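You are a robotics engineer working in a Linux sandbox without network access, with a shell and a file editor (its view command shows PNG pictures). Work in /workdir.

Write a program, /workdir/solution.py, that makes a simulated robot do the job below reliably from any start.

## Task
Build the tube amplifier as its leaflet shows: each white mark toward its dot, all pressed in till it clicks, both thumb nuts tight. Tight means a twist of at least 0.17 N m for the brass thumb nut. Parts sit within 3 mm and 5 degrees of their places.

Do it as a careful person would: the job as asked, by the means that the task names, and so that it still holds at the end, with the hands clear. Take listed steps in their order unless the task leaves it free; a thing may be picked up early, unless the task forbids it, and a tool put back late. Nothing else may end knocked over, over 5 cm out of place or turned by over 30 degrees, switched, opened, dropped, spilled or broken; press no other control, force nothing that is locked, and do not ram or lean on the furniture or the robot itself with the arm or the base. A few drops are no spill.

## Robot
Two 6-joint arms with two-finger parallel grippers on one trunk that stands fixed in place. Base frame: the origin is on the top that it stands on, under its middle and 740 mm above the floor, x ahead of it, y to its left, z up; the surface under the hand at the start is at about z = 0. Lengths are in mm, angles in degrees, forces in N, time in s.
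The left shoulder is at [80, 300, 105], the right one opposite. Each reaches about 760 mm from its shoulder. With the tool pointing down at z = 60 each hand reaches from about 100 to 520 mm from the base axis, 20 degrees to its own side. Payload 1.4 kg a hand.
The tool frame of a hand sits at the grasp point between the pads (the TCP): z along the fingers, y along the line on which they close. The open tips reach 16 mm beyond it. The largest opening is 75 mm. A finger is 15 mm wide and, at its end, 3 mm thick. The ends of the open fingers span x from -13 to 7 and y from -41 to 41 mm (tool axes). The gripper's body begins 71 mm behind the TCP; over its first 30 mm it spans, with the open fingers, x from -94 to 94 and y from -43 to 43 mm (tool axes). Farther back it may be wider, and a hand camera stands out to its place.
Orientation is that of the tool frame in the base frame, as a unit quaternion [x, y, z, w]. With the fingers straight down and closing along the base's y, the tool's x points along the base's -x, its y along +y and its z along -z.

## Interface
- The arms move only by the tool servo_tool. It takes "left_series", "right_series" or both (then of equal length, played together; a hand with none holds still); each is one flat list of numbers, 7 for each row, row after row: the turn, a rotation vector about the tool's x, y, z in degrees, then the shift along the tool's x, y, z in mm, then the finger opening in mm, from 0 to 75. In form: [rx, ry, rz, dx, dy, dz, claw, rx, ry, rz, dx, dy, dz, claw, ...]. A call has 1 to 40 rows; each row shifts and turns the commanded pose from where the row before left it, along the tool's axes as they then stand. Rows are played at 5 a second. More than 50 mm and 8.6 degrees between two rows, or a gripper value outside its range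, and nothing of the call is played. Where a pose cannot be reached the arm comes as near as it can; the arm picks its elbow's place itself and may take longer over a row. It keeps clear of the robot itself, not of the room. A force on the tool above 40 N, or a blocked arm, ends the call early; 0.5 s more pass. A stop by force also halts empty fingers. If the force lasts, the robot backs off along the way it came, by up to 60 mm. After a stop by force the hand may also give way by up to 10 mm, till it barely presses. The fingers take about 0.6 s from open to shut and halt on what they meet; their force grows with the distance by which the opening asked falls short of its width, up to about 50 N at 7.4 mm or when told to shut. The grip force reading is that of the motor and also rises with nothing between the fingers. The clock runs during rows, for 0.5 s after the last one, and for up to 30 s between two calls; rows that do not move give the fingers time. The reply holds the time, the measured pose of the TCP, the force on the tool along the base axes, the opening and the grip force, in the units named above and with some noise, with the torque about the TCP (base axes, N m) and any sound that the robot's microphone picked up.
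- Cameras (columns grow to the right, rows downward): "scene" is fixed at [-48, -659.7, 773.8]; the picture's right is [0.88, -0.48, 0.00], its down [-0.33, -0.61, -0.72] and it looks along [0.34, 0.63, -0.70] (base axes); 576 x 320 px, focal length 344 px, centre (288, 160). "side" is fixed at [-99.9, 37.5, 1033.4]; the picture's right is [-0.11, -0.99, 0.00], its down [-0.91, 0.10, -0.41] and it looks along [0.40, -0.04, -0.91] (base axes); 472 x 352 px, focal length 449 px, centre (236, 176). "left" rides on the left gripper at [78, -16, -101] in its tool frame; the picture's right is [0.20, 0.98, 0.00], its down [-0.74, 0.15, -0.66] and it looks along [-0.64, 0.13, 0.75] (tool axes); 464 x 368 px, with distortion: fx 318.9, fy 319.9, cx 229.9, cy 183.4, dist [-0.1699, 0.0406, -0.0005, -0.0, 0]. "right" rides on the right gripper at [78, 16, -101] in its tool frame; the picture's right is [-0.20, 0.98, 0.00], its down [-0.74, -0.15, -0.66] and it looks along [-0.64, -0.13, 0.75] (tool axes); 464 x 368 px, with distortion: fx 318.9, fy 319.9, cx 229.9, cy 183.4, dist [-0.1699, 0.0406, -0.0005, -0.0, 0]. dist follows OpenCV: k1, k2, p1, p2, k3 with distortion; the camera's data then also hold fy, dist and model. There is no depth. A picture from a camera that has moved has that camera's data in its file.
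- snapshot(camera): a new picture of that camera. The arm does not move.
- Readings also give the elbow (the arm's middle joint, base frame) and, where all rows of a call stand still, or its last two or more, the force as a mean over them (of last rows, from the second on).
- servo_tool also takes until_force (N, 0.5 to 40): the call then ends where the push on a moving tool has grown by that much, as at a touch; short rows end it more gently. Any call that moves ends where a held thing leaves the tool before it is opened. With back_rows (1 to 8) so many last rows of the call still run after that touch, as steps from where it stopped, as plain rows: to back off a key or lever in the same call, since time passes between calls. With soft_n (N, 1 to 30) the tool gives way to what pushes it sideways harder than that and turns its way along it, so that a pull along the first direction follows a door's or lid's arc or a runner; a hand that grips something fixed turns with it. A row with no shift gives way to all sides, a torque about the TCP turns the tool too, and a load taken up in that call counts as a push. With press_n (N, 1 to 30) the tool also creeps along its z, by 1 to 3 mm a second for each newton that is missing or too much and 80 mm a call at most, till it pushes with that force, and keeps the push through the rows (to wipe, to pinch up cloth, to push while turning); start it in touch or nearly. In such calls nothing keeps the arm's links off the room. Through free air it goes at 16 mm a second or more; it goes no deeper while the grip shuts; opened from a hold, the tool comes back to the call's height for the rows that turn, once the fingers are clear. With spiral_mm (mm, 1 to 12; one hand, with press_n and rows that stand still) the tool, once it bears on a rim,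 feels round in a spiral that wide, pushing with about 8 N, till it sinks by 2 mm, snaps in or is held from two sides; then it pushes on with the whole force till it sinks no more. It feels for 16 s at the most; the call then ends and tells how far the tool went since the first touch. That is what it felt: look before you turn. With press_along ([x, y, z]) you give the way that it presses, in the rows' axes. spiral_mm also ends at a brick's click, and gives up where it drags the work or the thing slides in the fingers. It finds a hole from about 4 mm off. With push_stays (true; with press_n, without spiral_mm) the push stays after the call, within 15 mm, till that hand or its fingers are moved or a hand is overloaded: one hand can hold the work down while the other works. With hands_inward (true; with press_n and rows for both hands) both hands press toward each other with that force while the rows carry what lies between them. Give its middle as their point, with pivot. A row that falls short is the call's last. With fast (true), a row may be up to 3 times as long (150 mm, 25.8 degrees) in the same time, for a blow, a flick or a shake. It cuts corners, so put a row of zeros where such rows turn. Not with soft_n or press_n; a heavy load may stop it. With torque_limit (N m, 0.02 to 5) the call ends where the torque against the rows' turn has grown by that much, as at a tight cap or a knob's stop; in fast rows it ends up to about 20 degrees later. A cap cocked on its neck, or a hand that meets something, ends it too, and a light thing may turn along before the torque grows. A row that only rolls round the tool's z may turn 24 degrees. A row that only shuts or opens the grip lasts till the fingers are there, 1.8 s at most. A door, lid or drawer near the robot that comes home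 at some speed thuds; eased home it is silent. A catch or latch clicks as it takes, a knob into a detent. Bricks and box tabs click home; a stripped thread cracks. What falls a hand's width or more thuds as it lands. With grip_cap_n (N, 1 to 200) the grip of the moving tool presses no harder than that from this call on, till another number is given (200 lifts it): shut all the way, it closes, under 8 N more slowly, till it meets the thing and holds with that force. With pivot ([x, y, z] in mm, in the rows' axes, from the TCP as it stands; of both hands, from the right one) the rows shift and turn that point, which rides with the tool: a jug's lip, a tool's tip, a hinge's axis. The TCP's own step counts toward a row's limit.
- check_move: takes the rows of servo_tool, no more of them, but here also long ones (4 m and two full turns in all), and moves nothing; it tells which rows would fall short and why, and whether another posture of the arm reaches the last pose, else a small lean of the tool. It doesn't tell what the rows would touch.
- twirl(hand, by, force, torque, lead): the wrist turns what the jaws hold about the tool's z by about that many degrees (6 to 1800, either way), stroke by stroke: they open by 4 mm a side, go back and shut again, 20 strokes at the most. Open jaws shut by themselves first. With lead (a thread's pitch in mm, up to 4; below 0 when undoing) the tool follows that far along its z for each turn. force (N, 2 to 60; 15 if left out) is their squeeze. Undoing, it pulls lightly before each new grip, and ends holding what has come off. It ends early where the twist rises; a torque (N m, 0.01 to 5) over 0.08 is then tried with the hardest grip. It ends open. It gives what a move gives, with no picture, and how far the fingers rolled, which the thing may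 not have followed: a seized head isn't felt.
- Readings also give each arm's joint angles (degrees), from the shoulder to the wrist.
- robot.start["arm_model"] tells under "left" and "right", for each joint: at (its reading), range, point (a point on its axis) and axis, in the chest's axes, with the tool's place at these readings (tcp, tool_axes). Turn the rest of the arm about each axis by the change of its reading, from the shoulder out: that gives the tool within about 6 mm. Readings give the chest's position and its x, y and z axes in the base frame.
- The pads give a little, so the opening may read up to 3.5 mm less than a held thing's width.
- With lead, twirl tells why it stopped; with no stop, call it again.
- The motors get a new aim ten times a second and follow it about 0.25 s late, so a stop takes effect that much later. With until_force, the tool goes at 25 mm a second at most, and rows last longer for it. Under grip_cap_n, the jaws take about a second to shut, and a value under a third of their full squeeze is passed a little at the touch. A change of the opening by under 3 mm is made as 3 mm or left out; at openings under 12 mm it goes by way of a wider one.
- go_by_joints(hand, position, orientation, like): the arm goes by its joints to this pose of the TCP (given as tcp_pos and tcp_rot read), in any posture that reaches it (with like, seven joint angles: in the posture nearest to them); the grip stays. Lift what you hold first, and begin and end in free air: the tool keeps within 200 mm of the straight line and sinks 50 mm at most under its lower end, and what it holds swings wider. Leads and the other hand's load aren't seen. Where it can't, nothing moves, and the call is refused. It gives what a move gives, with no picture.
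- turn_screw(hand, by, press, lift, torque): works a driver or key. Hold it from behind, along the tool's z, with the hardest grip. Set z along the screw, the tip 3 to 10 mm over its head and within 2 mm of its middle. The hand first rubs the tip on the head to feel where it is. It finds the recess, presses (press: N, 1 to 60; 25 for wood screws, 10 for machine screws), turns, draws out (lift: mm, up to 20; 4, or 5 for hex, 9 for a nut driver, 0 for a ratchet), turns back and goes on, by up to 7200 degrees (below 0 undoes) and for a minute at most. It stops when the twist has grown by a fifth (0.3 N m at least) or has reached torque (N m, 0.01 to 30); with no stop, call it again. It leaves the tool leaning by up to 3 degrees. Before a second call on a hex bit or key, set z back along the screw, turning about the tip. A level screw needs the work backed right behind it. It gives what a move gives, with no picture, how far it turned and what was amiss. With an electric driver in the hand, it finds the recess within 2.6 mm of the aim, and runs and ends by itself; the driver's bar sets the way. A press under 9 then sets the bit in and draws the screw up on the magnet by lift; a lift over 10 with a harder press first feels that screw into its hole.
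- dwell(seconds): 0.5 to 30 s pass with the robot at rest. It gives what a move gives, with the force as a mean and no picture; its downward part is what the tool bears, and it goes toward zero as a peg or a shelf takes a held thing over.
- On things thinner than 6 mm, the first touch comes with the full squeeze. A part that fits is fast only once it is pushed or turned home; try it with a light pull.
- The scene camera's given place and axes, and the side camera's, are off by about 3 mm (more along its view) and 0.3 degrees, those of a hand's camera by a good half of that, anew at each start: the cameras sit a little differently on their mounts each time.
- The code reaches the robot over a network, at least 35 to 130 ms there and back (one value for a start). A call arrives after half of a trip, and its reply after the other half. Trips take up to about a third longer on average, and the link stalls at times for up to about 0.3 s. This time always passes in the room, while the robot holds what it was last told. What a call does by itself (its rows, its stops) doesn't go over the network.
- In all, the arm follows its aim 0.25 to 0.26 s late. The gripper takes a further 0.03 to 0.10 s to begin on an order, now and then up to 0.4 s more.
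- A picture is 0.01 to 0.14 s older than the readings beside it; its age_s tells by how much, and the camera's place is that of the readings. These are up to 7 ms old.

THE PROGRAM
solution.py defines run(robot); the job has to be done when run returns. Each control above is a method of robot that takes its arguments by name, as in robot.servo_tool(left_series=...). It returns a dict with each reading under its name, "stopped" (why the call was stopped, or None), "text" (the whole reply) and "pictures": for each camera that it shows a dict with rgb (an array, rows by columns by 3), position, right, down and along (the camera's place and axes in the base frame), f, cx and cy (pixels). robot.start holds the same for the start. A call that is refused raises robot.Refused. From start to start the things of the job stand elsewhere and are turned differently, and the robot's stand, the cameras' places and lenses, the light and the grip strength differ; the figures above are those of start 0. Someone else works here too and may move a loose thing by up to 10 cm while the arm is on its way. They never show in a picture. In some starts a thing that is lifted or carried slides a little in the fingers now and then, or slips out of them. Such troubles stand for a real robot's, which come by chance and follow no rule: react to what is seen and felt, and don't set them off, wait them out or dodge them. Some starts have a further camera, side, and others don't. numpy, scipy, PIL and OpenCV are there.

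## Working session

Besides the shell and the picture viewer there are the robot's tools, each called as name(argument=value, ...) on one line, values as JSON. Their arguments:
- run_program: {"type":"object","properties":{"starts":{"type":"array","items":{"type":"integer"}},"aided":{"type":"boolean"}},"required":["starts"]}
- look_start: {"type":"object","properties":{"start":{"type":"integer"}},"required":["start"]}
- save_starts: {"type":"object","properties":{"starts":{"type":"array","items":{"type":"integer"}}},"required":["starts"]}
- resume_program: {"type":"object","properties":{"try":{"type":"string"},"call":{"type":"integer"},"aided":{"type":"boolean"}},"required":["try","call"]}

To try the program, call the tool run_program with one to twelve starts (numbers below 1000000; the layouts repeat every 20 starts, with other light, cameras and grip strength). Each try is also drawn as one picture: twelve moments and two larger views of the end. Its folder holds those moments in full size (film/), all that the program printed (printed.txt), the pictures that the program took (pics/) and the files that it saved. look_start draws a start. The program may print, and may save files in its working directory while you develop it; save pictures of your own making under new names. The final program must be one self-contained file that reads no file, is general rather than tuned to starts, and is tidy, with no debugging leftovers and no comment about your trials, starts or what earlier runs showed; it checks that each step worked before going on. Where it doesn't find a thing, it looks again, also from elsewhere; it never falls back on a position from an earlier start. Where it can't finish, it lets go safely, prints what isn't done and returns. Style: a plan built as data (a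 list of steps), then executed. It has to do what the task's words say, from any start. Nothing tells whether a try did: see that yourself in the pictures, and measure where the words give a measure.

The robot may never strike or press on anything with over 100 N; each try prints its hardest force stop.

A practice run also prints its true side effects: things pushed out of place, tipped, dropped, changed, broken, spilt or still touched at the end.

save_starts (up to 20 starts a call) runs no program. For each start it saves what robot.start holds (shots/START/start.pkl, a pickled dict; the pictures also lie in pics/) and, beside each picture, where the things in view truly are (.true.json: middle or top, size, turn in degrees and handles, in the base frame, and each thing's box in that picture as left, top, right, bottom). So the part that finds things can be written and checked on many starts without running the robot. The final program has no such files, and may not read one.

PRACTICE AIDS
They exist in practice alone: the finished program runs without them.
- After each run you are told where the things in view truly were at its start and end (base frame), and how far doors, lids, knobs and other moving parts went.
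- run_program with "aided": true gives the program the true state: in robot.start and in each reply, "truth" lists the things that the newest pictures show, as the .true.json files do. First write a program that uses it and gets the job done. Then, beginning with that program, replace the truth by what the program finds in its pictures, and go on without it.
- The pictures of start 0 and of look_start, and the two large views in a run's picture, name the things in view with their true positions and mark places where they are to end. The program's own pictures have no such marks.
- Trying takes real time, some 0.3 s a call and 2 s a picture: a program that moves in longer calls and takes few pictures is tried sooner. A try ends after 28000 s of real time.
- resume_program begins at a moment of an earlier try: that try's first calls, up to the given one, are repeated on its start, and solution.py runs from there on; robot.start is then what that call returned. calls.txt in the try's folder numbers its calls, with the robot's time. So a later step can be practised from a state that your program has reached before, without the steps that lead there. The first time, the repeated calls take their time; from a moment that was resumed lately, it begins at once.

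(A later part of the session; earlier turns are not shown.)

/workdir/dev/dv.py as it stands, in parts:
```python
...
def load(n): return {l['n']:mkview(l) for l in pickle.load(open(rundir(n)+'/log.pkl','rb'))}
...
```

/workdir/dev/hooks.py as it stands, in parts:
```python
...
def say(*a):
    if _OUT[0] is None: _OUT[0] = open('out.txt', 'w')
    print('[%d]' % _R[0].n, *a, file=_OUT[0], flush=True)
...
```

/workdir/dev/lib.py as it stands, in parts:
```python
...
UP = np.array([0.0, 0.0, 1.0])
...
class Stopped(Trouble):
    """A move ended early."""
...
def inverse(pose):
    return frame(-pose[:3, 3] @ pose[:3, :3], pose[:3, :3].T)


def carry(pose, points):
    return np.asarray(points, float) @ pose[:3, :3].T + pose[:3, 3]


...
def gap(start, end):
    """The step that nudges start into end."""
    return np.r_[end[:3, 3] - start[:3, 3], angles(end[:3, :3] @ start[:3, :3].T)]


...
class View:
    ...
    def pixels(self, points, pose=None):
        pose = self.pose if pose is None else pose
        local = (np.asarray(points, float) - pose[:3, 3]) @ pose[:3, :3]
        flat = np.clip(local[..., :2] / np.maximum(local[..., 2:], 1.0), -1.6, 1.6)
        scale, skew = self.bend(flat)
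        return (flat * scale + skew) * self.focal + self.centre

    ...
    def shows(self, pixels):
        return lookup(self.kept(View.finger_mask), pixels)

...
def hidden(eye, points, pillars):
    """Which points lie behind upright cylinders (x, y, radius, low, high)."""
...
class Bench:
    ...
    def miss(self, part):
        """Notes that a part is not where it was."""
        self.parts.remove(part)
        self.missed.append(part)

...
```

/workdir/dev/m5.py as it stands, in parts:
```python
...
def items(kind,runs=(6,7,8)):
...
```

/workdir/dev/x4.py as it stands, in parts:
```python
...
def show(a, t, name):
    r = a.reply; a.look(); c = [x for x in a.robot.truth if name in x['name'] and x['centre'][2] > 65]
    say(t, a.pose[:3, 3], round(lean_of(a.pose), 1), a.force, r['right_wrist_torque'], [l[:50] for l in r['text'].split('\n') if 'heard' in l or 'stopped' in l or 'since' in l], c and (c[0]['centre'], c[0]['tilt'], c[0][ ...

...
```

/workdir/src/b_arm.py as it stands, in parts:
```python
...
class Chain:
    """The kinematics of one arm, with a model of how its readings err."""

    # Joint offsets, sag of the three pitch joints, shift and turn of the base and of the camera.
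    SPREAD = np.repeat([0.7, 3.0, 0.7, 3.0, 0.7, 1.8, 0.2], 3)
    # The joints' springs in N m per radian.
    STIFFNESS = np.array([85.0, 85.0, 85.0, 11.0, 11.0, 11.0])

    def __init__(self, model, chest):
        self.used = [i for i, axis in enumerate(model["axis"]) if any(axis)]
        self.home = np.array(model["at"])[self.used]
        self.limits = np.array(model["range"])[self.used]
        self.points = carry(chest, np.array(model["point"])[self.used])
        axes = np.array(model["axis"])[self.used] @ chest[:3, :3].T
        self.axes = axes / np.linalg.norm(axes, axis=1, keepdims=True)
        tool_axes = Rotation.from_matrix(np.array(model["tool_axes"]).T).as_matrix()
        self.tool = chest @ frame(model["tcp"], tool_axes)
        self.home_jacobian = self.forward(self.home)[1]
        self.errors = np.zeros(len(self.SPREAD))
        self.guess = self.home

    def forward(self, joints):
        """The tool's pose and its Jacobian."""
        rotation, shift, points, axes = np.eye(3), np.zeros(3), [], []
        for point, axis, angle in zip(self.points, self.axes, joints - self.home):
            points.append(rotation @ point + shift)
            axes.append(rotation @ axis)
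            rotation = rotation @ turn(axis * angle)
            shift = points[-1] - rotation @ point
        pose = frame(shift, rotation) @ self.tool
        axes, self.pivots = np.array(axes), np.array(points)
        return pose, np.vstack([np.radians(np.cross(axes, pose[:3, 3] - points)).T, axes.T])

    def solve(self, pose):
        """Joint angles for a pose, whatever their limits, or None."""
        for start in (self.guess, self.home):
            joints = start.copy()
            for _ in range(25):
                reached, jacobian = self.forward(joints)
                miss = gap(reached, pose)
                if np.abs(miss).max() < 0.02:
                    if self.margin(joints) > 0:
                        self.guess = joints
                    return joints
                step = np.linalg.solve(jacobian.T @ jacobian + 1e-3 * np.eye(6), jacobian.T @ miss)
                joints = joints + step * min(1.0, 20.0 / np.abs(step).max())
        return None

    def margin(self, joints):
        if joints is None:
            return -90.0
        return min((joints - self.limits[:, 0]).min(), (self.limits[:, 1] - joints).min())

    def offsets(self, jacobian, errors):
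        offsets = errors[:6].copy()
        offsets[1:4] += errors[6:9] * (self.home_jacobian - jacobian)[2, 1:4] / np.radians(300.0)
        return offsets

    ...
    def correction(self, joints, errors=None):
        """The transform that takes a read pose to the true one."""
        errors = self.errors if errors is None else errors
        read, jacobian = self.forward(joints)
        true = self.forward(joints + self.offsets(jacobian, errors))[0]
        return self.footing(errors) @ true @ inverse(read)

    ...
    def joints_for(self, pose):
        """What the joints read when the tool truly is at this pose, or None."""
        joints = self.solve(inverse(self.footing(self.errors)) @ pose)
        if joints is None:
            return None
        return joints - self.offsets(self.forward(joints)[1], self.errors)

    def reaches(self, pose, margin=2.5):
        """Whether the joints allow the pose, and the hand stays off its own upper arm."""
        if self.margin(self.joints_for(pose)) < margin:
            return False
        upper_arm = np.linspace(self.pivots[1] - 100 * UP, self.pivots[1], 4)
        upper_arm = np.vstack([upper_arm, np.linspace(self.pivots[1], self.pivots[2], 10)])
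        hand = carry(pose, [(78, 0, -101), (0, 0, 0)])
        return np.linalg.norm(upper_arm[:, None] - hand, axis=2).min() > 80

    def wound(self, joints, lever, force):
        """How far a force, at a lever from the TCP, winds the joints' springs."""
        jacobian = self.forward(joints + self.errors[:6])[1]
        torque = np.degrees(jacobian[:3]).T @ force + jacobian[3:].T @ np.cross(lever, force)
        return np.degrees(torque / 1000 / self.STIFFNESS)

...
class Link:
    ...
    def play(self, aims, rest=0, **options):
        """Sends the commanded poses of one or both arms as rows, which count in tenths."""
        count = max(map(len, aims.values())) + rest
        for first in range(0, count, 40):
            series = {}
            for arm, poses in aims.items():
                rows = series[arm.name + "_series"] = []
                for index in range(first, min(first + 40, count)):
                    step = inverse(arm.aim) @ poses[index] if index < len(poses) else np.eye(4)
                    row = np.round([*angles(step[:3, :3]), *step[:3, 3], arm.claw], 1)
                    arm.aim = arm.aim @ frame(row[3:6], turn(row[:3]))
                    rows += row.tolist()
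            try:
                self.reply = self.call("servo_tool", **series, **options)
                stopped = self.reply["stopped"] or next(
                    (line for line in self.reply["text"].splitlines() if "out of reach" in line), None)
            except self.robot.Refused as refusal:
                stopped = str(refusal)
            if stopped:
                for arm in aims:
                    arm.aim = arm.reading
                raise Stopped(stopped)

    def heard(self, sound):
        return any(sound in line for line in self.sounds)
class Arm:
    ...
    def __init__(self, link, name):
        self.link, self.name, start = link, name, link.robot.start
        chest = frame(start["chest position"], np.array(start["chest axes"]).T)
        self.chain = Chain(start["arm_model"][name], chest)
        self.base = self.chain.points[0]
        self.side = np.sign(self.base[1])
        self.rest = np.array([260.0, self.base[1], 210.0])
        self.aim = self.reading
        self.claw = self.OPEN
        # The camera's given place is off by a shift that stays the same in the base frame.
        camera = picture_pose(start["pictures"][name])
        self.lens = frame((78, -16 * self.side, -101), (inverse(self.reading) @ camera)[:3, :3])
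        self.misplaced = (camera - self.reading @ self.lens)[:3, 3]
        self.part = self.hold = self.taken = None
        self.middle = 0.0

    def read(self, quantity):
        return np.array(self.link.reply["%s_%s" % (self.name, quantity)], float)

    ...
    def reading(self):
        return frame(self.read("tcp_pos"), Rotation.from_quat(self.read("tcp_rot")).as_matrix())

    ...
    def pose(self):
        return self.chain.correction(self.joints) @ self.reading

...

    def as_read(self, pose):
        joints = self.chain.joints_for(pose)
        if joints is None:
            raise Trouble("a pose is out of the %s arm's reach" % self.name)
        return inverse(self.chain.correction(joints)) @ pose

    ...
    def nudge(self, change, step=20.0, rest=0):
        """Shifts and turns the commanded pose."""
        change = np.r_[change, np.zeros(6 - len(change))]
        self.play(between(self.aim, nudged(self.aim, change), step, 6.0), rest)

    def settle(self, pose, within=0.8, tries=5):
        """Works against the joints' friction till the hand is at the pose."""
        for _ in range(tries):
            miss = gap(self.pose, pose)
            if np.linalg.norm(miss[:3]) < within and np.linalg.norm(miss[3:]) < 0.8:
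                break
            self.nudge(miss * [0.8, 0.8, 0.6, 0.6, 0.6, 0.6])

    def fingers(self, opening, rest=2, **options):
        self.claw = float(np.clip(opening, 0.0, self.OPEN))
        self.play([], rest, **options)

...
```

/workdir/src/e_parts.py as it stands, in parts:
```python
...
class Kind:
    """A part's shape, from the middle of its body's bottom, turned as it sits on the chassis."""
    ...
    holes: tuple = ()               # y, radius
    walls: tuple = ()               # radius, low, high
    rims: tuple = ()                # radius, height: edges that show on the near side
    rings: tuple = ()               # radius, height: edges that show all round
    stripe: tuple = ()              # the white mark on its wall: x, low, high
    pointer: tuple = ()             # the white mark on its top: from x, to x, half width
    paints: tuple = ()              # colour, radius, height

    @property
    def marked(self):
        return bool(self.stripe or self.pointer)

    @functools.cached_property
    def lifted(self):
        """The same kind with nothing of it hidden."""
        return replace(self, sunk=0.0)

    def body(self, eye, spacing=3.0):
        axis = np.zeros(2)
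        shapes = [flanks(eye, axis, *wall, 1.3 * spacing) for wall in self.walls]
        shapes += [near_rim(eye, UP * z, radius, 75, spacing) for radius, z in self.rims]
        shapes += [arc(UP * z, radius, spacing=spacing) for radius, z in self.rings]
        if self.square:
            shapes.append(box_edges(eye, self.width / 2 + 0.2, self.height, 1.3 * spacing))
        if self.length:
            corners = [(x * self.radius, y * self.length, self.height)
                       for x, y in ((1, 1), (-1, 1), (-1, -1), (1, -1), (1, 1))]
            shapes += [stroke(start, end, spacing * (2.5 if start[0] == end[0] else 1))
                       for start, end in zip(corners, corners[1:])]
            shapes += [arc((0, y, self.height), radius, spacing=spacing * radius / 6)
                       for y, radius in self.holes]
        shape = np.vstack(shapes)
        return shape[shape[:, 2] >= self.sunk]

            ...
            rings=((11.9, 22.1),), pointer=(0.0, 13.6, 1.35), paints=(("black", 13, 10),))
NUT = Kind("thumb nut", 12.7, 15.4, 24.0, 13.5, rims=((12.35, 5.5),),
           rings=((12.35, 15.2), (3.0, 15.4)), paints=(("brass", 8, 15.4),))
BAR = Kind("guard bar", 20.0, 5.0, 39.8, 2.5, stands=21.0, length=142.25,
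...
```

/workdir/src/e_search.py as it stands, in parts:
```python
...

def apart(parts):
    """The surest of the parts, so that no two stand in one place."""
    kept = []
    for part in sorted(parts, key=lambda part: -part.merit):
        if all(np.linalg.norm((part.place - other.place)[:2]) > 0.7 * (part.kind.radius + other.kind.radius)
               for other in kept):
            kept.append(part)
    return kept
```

```bash
cd /workdir && cat dev/n1.py | head -80; cat dev/dv.py; cat dev/sub.py; cat p; cat dev/st.py
```

```text
def end2(eye, side):
    hole = POSTS[0][1]
    shape = BAR.body(eye, 2.0)
    shape = shape[shape[:, 1] * side > 50] - [0, side * hole, 0, 0, 0, 0]
    tip = side * (BAR.length - hole)
    lows = []
    if (eye[1] - tip) * side > 10: lows.append(stroke((-BAR.radius, tip, 0.2), (BAR.radius, tip, 0.2), 2.0))
    if eye[0] < -BAR.radius - 10: lows.append(stroke((-BAR.radius, tip, 0.2), (-BAR.radius, -side * 60, 0.2), 5.0))
    return np.vstack([shape] + lows)
def barfit(v, post, pil, side, spread=(3, 3, 1, .3, .3, .5)):
    return fit_outline(v, post, lambda e: end2(e, side), spread, (12, 8, 5, 3, 2), pil)
import pickle, glob, sys, time
from lib import *
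import lib; lib.say=lambda *a:None
np.set_printoptions(suppress=True,linewidth=220,precision=2)
PIC=dict(f=318.9,fy=319.9,cx=229.9,cy=183.4,dist=[-0.1699,0.0406,-0.0005,0,0],right=[1,0,0],down=[0,1,0],along=[0,0,1],position=[0,0,0])
def rundir(n): return sorted(glob.glob('/workdir/runs/%03d_start%s'%(n if isinstance(n,tuple) else (int(n),'*'))))[0]
def pk(n,f): return pickle.load(open(rundir(n)+'/'+f+'.pkl','rb'))
def mkview(l):
    v=View(dict(PIC,rgb=l['rgb'] if l['rgb'].ndim==3 else cv2.imdecode(l['rgb'],1)))
    for k in('n','hand','joints','opening','reading','mount','pose','truth','notes'): setattr(v,k,l[k])
    return v
def load(n): return {l['n']:mkview(l) for l in pickle.load(open(rundir(n)+'/log.pkl','rb'))}
def big(v,s=2): return cv2.resize(np.ascontiguousarray(v.rgb[::-1,::-1,::-1]),None,fx=s,fy=s,interpolation=cv2.INTER_CUBIC)
def dots(im,px,col=(0,255,255),r=1):
    s=im.shape[1]/464
    for u in px: cv2.circle(im,(int(((463.5-u[0])*s-.5)*16),int(((367.5-u[1])*s-.5)*16)),int(16*r),col,-1,cv2.LINE_AA,4)
    return im
def label(im,t): cv2.putText(im,str(t),(3,14),0,.5,(0,255,255),1); return im
def sheet(ims,cols,out='/workdir/v/a.png'):
    H=max(i.shape[0] for i in ims); W=max(i.shape[1] for i in ims)
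    ims=[cv2.copyMakeBorder(i,0,H-i.shape[0],0,W-i.shape[1],0) for i in ims]
    while len(ims)%cols: ims.append(ims[0]*0)
    cv2.imwrite(out,np.vstack([np.hstack(ims[r:r+cols]) for r in range(0,len(ims),cols)]))
class FakeRobot:
    Refused=KeyError
    def __init__(s,n=0): s.start=pickle.load(open(f'/workdir/shots/{n}/start.pkl','rb'))
def shape_fit(items, outline, p0, free=None, reaches=(4,3,2,1.5,1.5), pose_spread=None, prior=None, verbose=True):
    """items: list of [view, pose, group]; outline(p, eye) -> Nx6 in thing frame; p0 dict. pose_spread: 6 sigmas per group (None = fixed)."""
    from scipy.optimize import least_squares
    p=dict(p0); free=list(free or p0); groups=sorted({it[2] for it in items}) if pose_spread is not None else []
    x=np.r_[[p[k] for k in free],np.zeros(6*len(groups))]; x0=x.copy()
    def unpack(x): return dict(p,**dict(zip(free,x))),{g:x[len(free)+6*i:len(free)+6*i+6] for i,g in enumerate(groups)}
    def shape(q,d,it):
        P=nudged(it[1],d[it[2]]) if groups else it[1]
        s=outline(q,carry(inverse(P),it[0].eye)); return carry(P,s[:,:3]),s[:,3:]@P[:3,:3].T
    for reach in reaches:
        q,d=unpack(x); obs=[]
        for it in items:
            v=it[0]; pts,tan=shape(q,d,it); seen=v.shows(v.pixels(pts))
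            if len(it)>3: seen&=~hidden(v.eye,pts,it[3])
            f,nrm,st=v.edges(pts,tan,reach); obs.append((f,nrm,np.clip(st-.3,0,1)*seen,pts))
        def res(x,raw=False):
            q,d=unpack(x); out=[]
            for it,(f,nrm,w,p0_) in zip(items,obs):
                pts=shape(q,d,it)[0]
                if len(pts)!=len(f): pts=p0_
                m=((it[0].pixels(pts)-f)*nrm).sum(1); c=.25*reach; out.append(m if raw else np.sign(m)*c*np.sqrt(np.log1p((m/c)**2)*w))
            if raw: return out
            pr=[(x[i]-x0[i])/(prior or {}).get(k,5) for i,k in enumerate(free)]
            return np.concatenate(out+[np.array(pr)*.3]+[d[g]/pose_spread*.3 for g in groups])
        r=least_squares(res,x,x_scale='jac',max_nfev=12); x=r.x
    q,d=unpack(x); raw=res(x,True); good=[(abs(m)<1)&(o[2]>.2) for m,o in zip(raw,obs)]
    cov=np.linalg.pinv(r.jac.T@r.jac)*.09
    if verbose: print({k:(round(float(q[k]),2),round(float(np.sqrt(cov[i,i])),2)) for i,k in enumerate(free)},'rms %.2f'%np.sqrt(np.mean(np.concatenate([m[g] for m,g in zip(raw,good)])**2)),'good %.2f'%(sum(g.sum() for g in good)/sum(len(g) for g in good)))
    return q,d,[shape(q,d,it)[0] for it in items],good
def crop(v,pts,good=None,size=300,pad=1.25,txt=None):
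    px=v.pixels(pts); c=(px.min(0)+px.max(0))/2; h=max(12,(px.max(0)-px.min(0)).max()*pad/2); s=size/2/h
    M=np.array([[-s,0,size/2+s*c[0]],[0,-s,size/2+s*c[1]]]); im=cv2.warpAffine(np.ascontiguousarray(v.rgb[...,::-1]),M,(size,size),flags=cv2.INTER_CUBIC)
    for i,u in enumerate(px@M[:,:2].T+M[:,2]):
        if good is not False: cv2.circle(im,(int(u[0]*16),int(u[1]*16)),20,(0,255,0) if good is None or good[i] else (255,0,255),-1,cv2.LINE_AA,4)
    return label(im,v.n if txt is None else txt)
def N(c,r,n,mid=0,half=180):
    t=np.radians(mid+half*(2*(np.arange(n)+.5)/n-1)); x,y=np.cos(t),np.sin(t); return np.c_[c[0]+r*x,c[1]+r*y,c[2]+0*t,-y,x,0*t]
def NR(e,c,r,n,half=80): return N(c,r,n,bearing(e[:2]-np.array(c[:2])),half)
def FR(e,c,r,n,half=80): return N(c,r,n,bearing(e[:2]-np.array(c[:2]))+180,half)
def L(a,b,n):
    a,b=np.array(a,float),np.array(b,float); return np.c_[a+(b-a)*((np.arange(n)+.5)/n)[:,None],np.tile((b-a)/np.linalg.norm(b-a),(n,1))]
def FL(e,c,r,lo,hi,n):
    c=np.array(c[:2],float); t=e[:2]-c; h=np.degrees(np.arccos(min(1,r/np.linalg.norm(t)))); S=[np.r_[c,0]+turn(UP*(bearing(t)+s*h))[:,0]*r for s in(-1,1)]
    return np.vstack([L(s+UP*lo,s+UP*hi,n) for s in S])
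def chassis_views(run,ns=None,covered=()):
    V=load(run); C=pickle.load(open(rundir(run)+'/cal.pkl','rb'))[0]; out=[]
    for n,v in V.items():
        if ns and n not in ns: continue
        f=find_chassis(v) if n<28 else fit_outline(v,C,lambda e:chassis_outline(e,covered),[2,2,1.5,.4,.4,.5],(8,5,3,2),(),(DOTS,white_dots(v)))
        if f and f.count>50: out.append([v,f.pose,n])
    return out
NOM={TRANSFORMER:[(420,348,17),(420,-333,22)],CAPACITOR:[(420,273,3),(420,-408,8)],POWER_TUBE:[(420,198,-11),(420,-258,-6)],RECTIFIER:[(345,-258,27)],SMALL_TUBE:[(345,198,0),(345,273,0),(345,-333,0)],SHIELD:[(265,273,0),(265,198,0),(265,-333,0)],KNOB:[(265,348,-25),(265,-408,-20)],NUT:[(265,-258,0),(205,-258,0)]}
def nominal(C): return [Part(k,C@upright([x-357,y+30,k.stands[0]-61],w)) for k,l in NOM.items() for x,y,w in l]
def survey(st,run=19):
    V=load((run,st)); B=Bench(FakeRobot(st)); C,E=pk((run,st),'cal2'); B.chassis=C
    for h,a in B.arms.items(): a.chain.errors=E[h]
    for v in V.values(): B.arms[v.hand].place(v)
    return B,V
KN={k.name:k for k in KINDS}
def held_view(v,size=420,pad=1.5,draw=True):
    k=KN[v.notes['held']]; f=fit_held(v,k,v.notes['hold']); return crop(v,carry(f.pose,k.outline(carry(inverse(f.pose),v.eye))[:,:3]),None if draw else False,size,pad)
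def bench_at(v,st=2,_c={}):
    if st not in _c: _c[st]=Builder(FakeRobot(st),[])
    B=_c[st]; B.chassis=v.notes['chassis']; B.parts=[Part(KN[k],p,fitted=f) for k,p,f in v.notes['parts'] if k in KN]
    for a in B.arms.values(): a.part=a.hold=None
    return B
def rel(v,slots):
    """held part and chassis from one picture -> offset of the part from its nearest slot"""
    B=bench_at(v); k=KN[v.notes['held']]; a=B.arms[v.hand]; a.part=Part(k,np.eye(4)); a.hold=v.notes['hold']
    f=fit_held(v,k,a.hold); S=B.sight_chassis(v); C=S@B.chassis
    s=min((s for s in slots if s.kind is k),key=lambda s:np.linalg.norm(carry(C,[*s.place,0])[:2]-f.place[:2]))
    return s,gap(upright([*s.place,s.seat]),inverse(C)@f.pose),gap(upright([*s.place,s.seat]),inverse(C)@v.tool@a.hold),f.merit,gap(B.chassis,C)
def inhand(v):
    return mkview(dict(n=v.n,hand=v.hand,joints=v.joints,opening=v.opening,reading=v.reading,mount=v.mount,pose=v.mount.copy(),truth=None,notes=v.notes,rgb=v.rgb))
def seen_chassis(v):
    B=bench_at(v)
    if v.notes['held'] in KN: a=B.arms[v.hand]; a.part=Part(KN[v.notes['held']],np.eye(4)); a.hold=v.notes['hold']
    return B,B.sight_chassis(v)@B.chassis

def seated(kind,z,VV,SLOTS,cap=30,far=330):
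    I=[]
    for v in VV:
        B=bench_at(v); C=None
        for s in SLOTS:
            if s.kind is not kind: continue
            P=B.chassis@upright([*s.place,z]); ps=[q for q in B.beneath(P) if q.fitted and q.kind is kind]
            if not ps: continue
            pil=B.pillars(ps[0])+([Part(KN[v.notes['held']],v.tool@v.notes['hold']).pillar] if v.notes['held'] else [])
            pts=carry(P,np.vstack([N((0,0,z_),kind.radius*.8,8) for z_ in(5,kind.height/2,kind.height)])[:,:3])
            if (v.shows(v.pixels(pts))&~hidden(v.eye,pts,pil)).mean()>.7 and np.linalg.norm(v.eye-P[:3,3])<far and abs(wrap(bearing(carry(inverse(P),v.eye))-180))<55:
                B,C=seen_chassis(v)
                if not np.allclose(C,B.chassis): I.append([v,C@upright([*s.place,z]),s.place,pil])
    return I[::max(1,len(I)//cap)]
def zoom(v,c,h=45,size=360,gain=1):
    u=v.pixels(c); s=size/2/h; M=np.array([[-s,0,size/2+s*u[0]],[0,-s,size/2+s*u[1]]]); im=cv2.warpAffine(np.ascontiguousarray(v.rgb[...,::-1]),M,(size,size),flags=cv2.INTER_CUBIC)
    return label((255*(im/255.)**(1/gain)).astype(np.uint8),v.n)
def sub(f,a,b):
    f='/workdir/'+f; s=open(f).read(); assert s.count(a)>=1,(f,a); open(f,'w').write(s.replace(a,b))
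def cut(f,a,b,new):
    f='/workdir/'+f; s=open(f).read(); i=s.index(a); j=s.index(b,i) if b else len(s); open(f,'w').write(s[:i]+new+s[j:])
#!/bin/bash
# run python from stdin with dev helpers
cd /workdir/dev; PYTHONPATH=$PYTHONPATH:/workdir/dev python3 -c "from dv import *; from sub import *; exec(sys.stdin.read())"
import sys,glob,re
for d in sorted(glob.glob('/workdir/runs/%03d_*'%int(sys.argv[1])),key=lambda d:int(d.split('start')[1])):
    L=open(d+'/out.txt').read().split('\n'); row=[]; notes=[]; last=None; tries=0
    for l in L:
        m=re.match(r'\[(\d+)\]\s+(.*)',l)
        if not m: 
            if l.strip() and len(sys.argv)>2: notes.append(l[:150])
            continue
        n,t=m.groups()
        if t.startswith('press'):
            last=t.split()[1]; tries+=last=='6'
        if t.startswith('RESULT'): row.append('%s%s%s'%(last,'' if 'snap' in t or 'shield' in t else '!','' if tries<2 else 'x%d'%tries)); tries=0
        if t.startswith(('TROUBLE','CRASH','SLID','STOP','wound','real','NOTE')): notes.append('[%s] %s'%(n,t[:130]))
    print(d.split('/')[-1],' '.join(row)); print('\n'.join('     '+x for x in notes))
```

```bash
cd /workdir && grep -h -i "body\|out of reach" runs/03[2-7]_*/io.txt | cut -c1-400 | sed 's/.*g [0-9.]* [0-9.]* //' | sort | uniq -c | sort -rn | head -5; python3 -c "
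import json;d=json.load(open('shots/0/pics/000_side.true.json'));print(type(d));
for t in (d if isinstance(d,list) else d.get('things')): print(t['name'],t.get('centre'),t.get('size'),t.get('yaw'))" | head -40
```

```text
      1 right hand out of reach, approached as far as the arm can: row 3 (row 3: the arm would meet the robot's body; short by 9.0 mm and 0.0 degrees)
      1 right hand out of reach, approached as far as the arm can: row 3 (row 3: the arm would meet the robot's body; short by 10.0 mm and 0.0 degrees)
      1 right hand out of reach, approached as far as the arm can: row 26 (row 26: the arm would meet the robot's body; short by 6.0 mm and 1.0 degrees)
      1 left hand out of reach, approached as far as the arm can: row 4 (row 4: the arm would meet the robot's body; short by 17.0 mm and 4.0 degrees)
      1 left hand out of reach, approached as far as the arm can: row 2 (row 2: the arm would meet the robot's body; short by 5.0 mm and 1.0 degrees)
<class 'dict'>
amplifier chassis [355.0, -30.0, 97.0] [344.0, 194.0, 177.0] -90.0
guard bar [203.0, -30.0, 24.0] [284.0, 40.0, 5.0] -90.0
output transformer [420.0, 348.0, 47.0] [46.0, 46.0, 72.0] -73.0
can capacitor [420.0, 273.0, 49.0] [35.0, 35.0, 76.0] -87.0
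red-based power tube [420.0, 198.0, 58.0] [33.0, 33.0, 94.0] -101.0
control knob [265.0, 348.0, 20.0] [28.0, 28.0, 22.0] -115.0
output transformer [420.0, -333.0, 47.0] [46.0, 46.0, 72.0] -68.0
can capacitor [420.0, -408.0, 49.0] [35.0, 35.0, 76.0] -82.0
red-based power tube [420.0, -258.0, 58.0] [33.0, 33.0, 94.0] -96.0
control knob [265.0, -408.0, 20.0] [28.0, 28.0, 22.0] -110.0
black-based rectifier tube [345.0, -258.0, 64.0] [33.0, 33.0, 106.0] -63.0
small tube [345.0, 198.0, 37.0] [21.0, 21.0, 56.0] -77.0
tube shield [265.0, 273.0, 36.0] [28.0, 28.0, 53.0] -91.0
small tube [345.0, 273.0, 37.0] [21.0, 21.0, 56.0] -105.0
tube shield [265.0, -333.0, 36.0] [28.0, 28.0, 53.0] -119.0
small tube [345.0, -333.0, 37.0] [21.0, 21.0, 56.0] -72.0
```

View /workdir/shots/0/pics/000_scene.png

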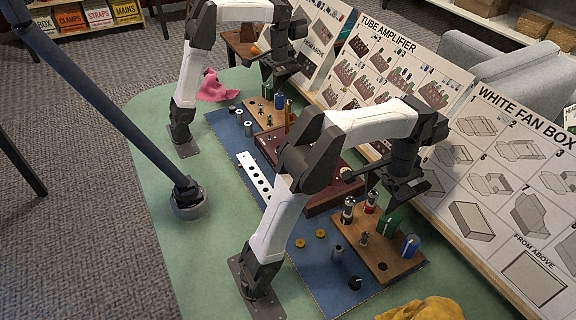

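```bash
cd /workdir && cp -r src dev/src_before_robust && ./p <<'E'
f='src/b_arm.py'
sub(f,'''    STIFFNESS = np.array([85.0, 85.0, 85.0, 11.0, 11.0, 11.0])
''','''    STIFFNESS = np.array([85.0, 85.0, 85.0, 11.0, 11.0, 11.0])
    # Points in the left hand's tool frame, and how far they have to stay from its own upper arm.
    BUMPERS = np.array([(77, -20, -129, 80), (78, 0, -101, 80), (0, 0, 0, 80), (-40, 0, -65, 129)])
''')
sub(f,'''        self.errors = np.zeros(len(self.SPREAD))
        self.guess = self.home
''','''        self.side = np.sign(self.points[0, 1])
        self.errors = np.zeros(len(self.SPREAD))
        self.berth = 0.0
        self.guess = self.home
''')
sub(f,'''"""The tool's pose and its Jacobian."""''','''"""The tool's pose, its Jacobian and the joints' places."""''')
sub(f,'''        axes, self.pivots = np.array(axes), np.array(points)
        return pose, np.vstack([np.radians(np.cross(axes, pose[:3, 3] - points)).T, axes.T])''','''        axes, points = np.array(axes), np.array(points)
        return pose, np.vstack([np.radians(np.cross(axes, pose[:3, 3] - points)).T, axes.T]), points''')
sub(f,'reached, jacobian = self.forward(joints)','reached, jacobian, _ = self.forward(joints)')
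sub(f,'read, jacobian = self.forward(joints)','read, jacobian, _ = self.forward(joints)')
sub(f,'''        if joints is None:
            return -90.0
        return min((joints''','''        return min((joints''')
cut(f,'    def reaches(self','    def wound(self','''    def leeway(self, joints):
        """How far read joint angles are from their limits, and the true ones from their stops."""
        true = joints + self.offsets(self.forward(joints)[1], self.errors)
        return min(self.margin(joints), self.margin(true) + 1.5)

    def reaches(self, pose, margin=2.5):
        """Whether the joints allow the pose, and the hand stays off its own upper arm."""
        joints = self.joints_for(pose)
        if joints is None or self.leeway(joints) < margin:
            return False
        read, _, (_, shoulder, elbow, *_) = self.forward(joints)
        upper_arm = np.vstack([np.linspace(shoulder - 100 * UP, shoulder, 4),
                               np.linspace(shoulder, elbow, 10)])
        hand = carry(read, self.BUMPERS[:, :3] * [1, self.side, 1])
        room = np.linalg.norm(upper_arm[:, None] - hand, axis=2) - self.BUMPERS[:, 3]
        return room.min() > self.berth

''')
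sub(f,'''                stopped = self.reply["stopped"] or next(
                    (line for line in self.reply["text"].splitlines() if "out of reach" in line), None)
''','''                short = [line for line in self.reply["text"].splitlines() if "out of reach" in line]
                stopped = self.reply["stopped"] or " ".join(short)
''')
sub(f,'''                    arm.aim = arm.reading
                raise Stopped(stopped)''','''                    arm.aim = arm.reading
                    if "robot's body" in stopped:
                        arm.chain.berth = min(16.0, arm.chain.berth + 8.0)
                raise Stopped(stopped)''')
sub(f,'''        self.base = self.chain.points[0]
        self.side = np.sign(self.base[1])
''','''        self.base, self.side = self.chain.points[0], self.chain.side
''')
sub(f,'''        self.part = self.hold = self.taken = None
        self.middle = 0.0
''','''        # The part in the hand, its pose there as last seen, and as it was taken.
        self.part = self.hold = self.taken = None
        # Where along the tool's y the camera sees the fingers meet.
        self.middle = 0.0
''')
sub(f,'''    def as_read(self, pose):
        joints = self.chain.joints_for(pose)
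''','''    @property
    def lag(self):
        """How far the hand is from where it is told to be."""
        return float(np.linalg.norm(gap(self.reading, self.aim)[:3]))

    def as_read(self, pose):
        joints = self.chain.joints_for(pose)
''')
sub(f,'''            if np.linalg.norm(miss[:3]) < within and np.linalg.norm(miss[3:]) < 0.8:
                break
''','''            there = np.linalg.norm(miss[:3]) < within and np.linalg.norm(miss[3:]) < 0.8
            if there or self.lag > 14:
                break
''')
sub(f,'''    def fingers(self, opening''','''    def gives(self):
        """Whether what the hand holds follows a light pull upward."""
        low = self.pose[2, 3]
        self.nudge(UP * (self.reading[2, 3] + 9 - self.aim[2, 3]), step=4)
        say('  pulled', round(self.pose[2, 3] - low, 1), self.read('contact_force'))
        return self.pose[2, 3] - low > 2.5

    def fingers(self, opening''')

f='src/e_parts.py'
sub(f,'''NUT = Kind("thumb nut", 12.7, 15.4, 24.0, 13.5, rims=((12.35, 5.5),),
           rings=((12.35, 15.2), (3.0, 15.4)), paints=(("brass", 8, 15.4),))''','''NUT = Kind("thumb nut", 12.7, 15.2, 24.0, 13.5, rims=((12.65, 6.1),),
           rings=((12.0, 15.2), (3.0, 15.2)), paints=(("brass", 8, 15.2),))''')
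sub(f,'''    def body(self, eye, spacing=3.0):''','''    @functools.cached_property
    def plain(self):
        """The same kind in any colour, as glare or shade may make it."""
        return replace(self, paints=())

    @property
    def racked(self):
        return bool(self.spigot or self.sunk)

    def body(self, eye, spacing=3.0):''')
E
cat >> src/e_search.py <<'E'
E
./p <<'E'
f='src/e_search.py'
sub(f,'''def apart(parts):''','''def share_in_view(view, part, pillars):
    """How much of a part's outline the view can show."""
    points = carry(part.pose, part.kind.body(carry(inverse(part.pose), view.eye))[:, :3])
    return (view.shows(view.pixels(points)) & ~hidden(view.eye, points, pillars)).mean()


def apart(parts):''')
# lag statistics in the earlier full runs
import collections
S=collections.defaultdict(list)
for st in (0,1,3,4,5,6,7,8):
    for n,h,poses,aim,j,rd,part,fn in pk((32,st),'joints'):
        g=gap(rd,aim); S[fn].append([np.linalg.norm(g[:3]),np.linalg.norm(g[3:])])
for k,v in S.items():
    v=np.array(v); print(k,len(v),np.percentile(v[:,0],[50,95,99,100]),np.percentile(v[:,1],[50,95,99,100]))
E
```

```text
calibrate 16 [2.09 3.37 3.69 3.77] [0.28 0.43 0.45 0.45]
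first_sight 16 [1.25 2.37 3.11 3.3 ] [0.22 0.47 0.53 0.54]
travel 660 [ 1.93  6.82 14.35 23.05] [0.45 1.26 2.91 3.44]
pick 565 [ 2.52  8.85 15.35 20.2 ] [0.38 1.31 2.89 3.25]
settle 1111 [ 2.55 13.62 27.69 38.3 ] [ 0.54  2.89  4.15 11.58]
recover 65 [ 1.49  3.67 19.4  22.04] [0.4  0.84 2.62 2.75]
lower 1513 [ 2.31 11.65 29.01 33.6 ] [ 0.52  2.49  4.23 12.01]
insert 425 [12.19 29.05 31.92 39.6 ] [ 2.69  5.85  7.71 14.14]
fit 403 [35.72 57.88 64.27 66.32] [ 7.24 12.03 12.77 14.43]
let_go 248 [ 1.91  7.51 10.23 11.7 ] [0.37 1.44 3.01 3.19]
fit_bar 302 [2.43 5.16 5.82 9.45] [0.43 0.97 1.16 1.22]
run 64 [1.74 5.17 6.46 7.3 ] [0.35 0.86 1.03 1.18]
start_nut 152 [ 3.83 26.39 30.01 31.05] [0.65 4.51 5.57 5.96]
tighten 519 [ 1.24  4.1   4.95 26.44] [0.37 0.76 1.18 2.23]
wind 38 [2.6  3.   3.15 3.21] [2.14 3.4  3.5  3.51]
fit_nut 6 [1.75 2.88 2.97 2.99] [0.82 1.64 1.72 1.74]
set_down 5 [3.34 4.63 4.74 4.77] [0.64 0.83 0.86 0.87]
```

```bash
cd /workdir && ./p <<'E'
import collections
S=collections.defaultdict(list)
for st in (0,1,3,4,5,6,7,8):
    for n,h,poses,aim,j,rd,part,fn in pk((32,st),'joints'):
        g=gap(rd,aim)
        if fn in('travel','settle'): S[fn,part].append([np.linalg.norm(g[:3]),np.linalg.norm(g[3:]),st,n])
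for k,v in sorted(S.items(),key=str):
    v=np.array(v); big_=v[v[:,0]>11]; print(k,len(v),np.percentile(v[:,0],[50,90,100]),np.percentile(v[:,1],[50,90,100]),{int(s):(int((big_[:,2]==s).sum()),int(big_[big_[:,2]==s][0,3])) for s in set(big_[:,2])})
E
```

```text
('settle', 'capacitor') 101 [ 4.44 31.12 38.3 ] [ 0.8   5.24 11.58] {8: (1, 215), 3: (14, 190)}
('settle', 'knob') 94 [1.73 2.81 5.51] [0.3  0.53 0.76] {}
('settle', 'power tube') 83 [2.49 4.27 9.08] [0.62 0.89 3.04] {}
('settle', 'rectifier tube') 32 [2.15 4.94 5.85] [0.65 0.87 1.14] {}
('settle', 'shield') 147 [2.1  5.46 9.74] [0.48 0.97 3.33] {}
('settle', 'small tube') 155 [2.01 5.4  9.19] [0.39 0.84 3.36] {}
('settle', 'thumb nut') 124 [ 4.54 16.33 27.78] [0.85 2.22 4.16] {3: (3, 864), 4: (4, 773), 5: (3, 868), 6: (4, 786), 7: (4, 799), 8: (3, 863)}
('settle', 'transformer') 85 [11.93 14.6  15.05] [2.   2.41 2.69] {0: (14, 100), 1: (5, 82), 3: (5, 80), 4: (4, 82), 5: (8, 82), 6: (4, 81), 7: (9, 81), 8: (6, 80)}
('settle', None) 290 [ 2.42  6.58 18.49] [0.45 0.93 3.39] {3: (12, 399), 5: (1, 76)}
('travel', 'capacitor') 17 [ 1.34  5.85 11.99] [0.38 1.13 2.99] {3: (1, 188)}
('travel', 'knob') 15 [2.08 4.41 6.73] [0.47 0.81 1.15] {}
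('travel', 'power tube') 16 [2.04 4.4  8.97] [0.49 0.71 2.95] {}
('travel', 'rectifier tube') 8 [1.52 2.69 4.85] [0.36 0.53 0.59] {}
('travel', 'shield') 24 [1.7  3.63 9.79] [0.46 0.63 3.44] {}
('travel', 'small tube') 24 [2.36 5.84 9.41] [0.36 0.93 2.5 ] {}
('travel', 'thumb nut') 20 [3.13 5.01 8.11] [0.4  0.88 0.91] {}
('travel', 'transformer') 17 [ 8.65  9.46 11.7 ] [1.44 1.7  1.8 ] {0: (1, 140)}
('travel', None) 519 [ 1.89  3.08 23.05] [0.45 0.68 3.17] {3: (10, 241)}
```

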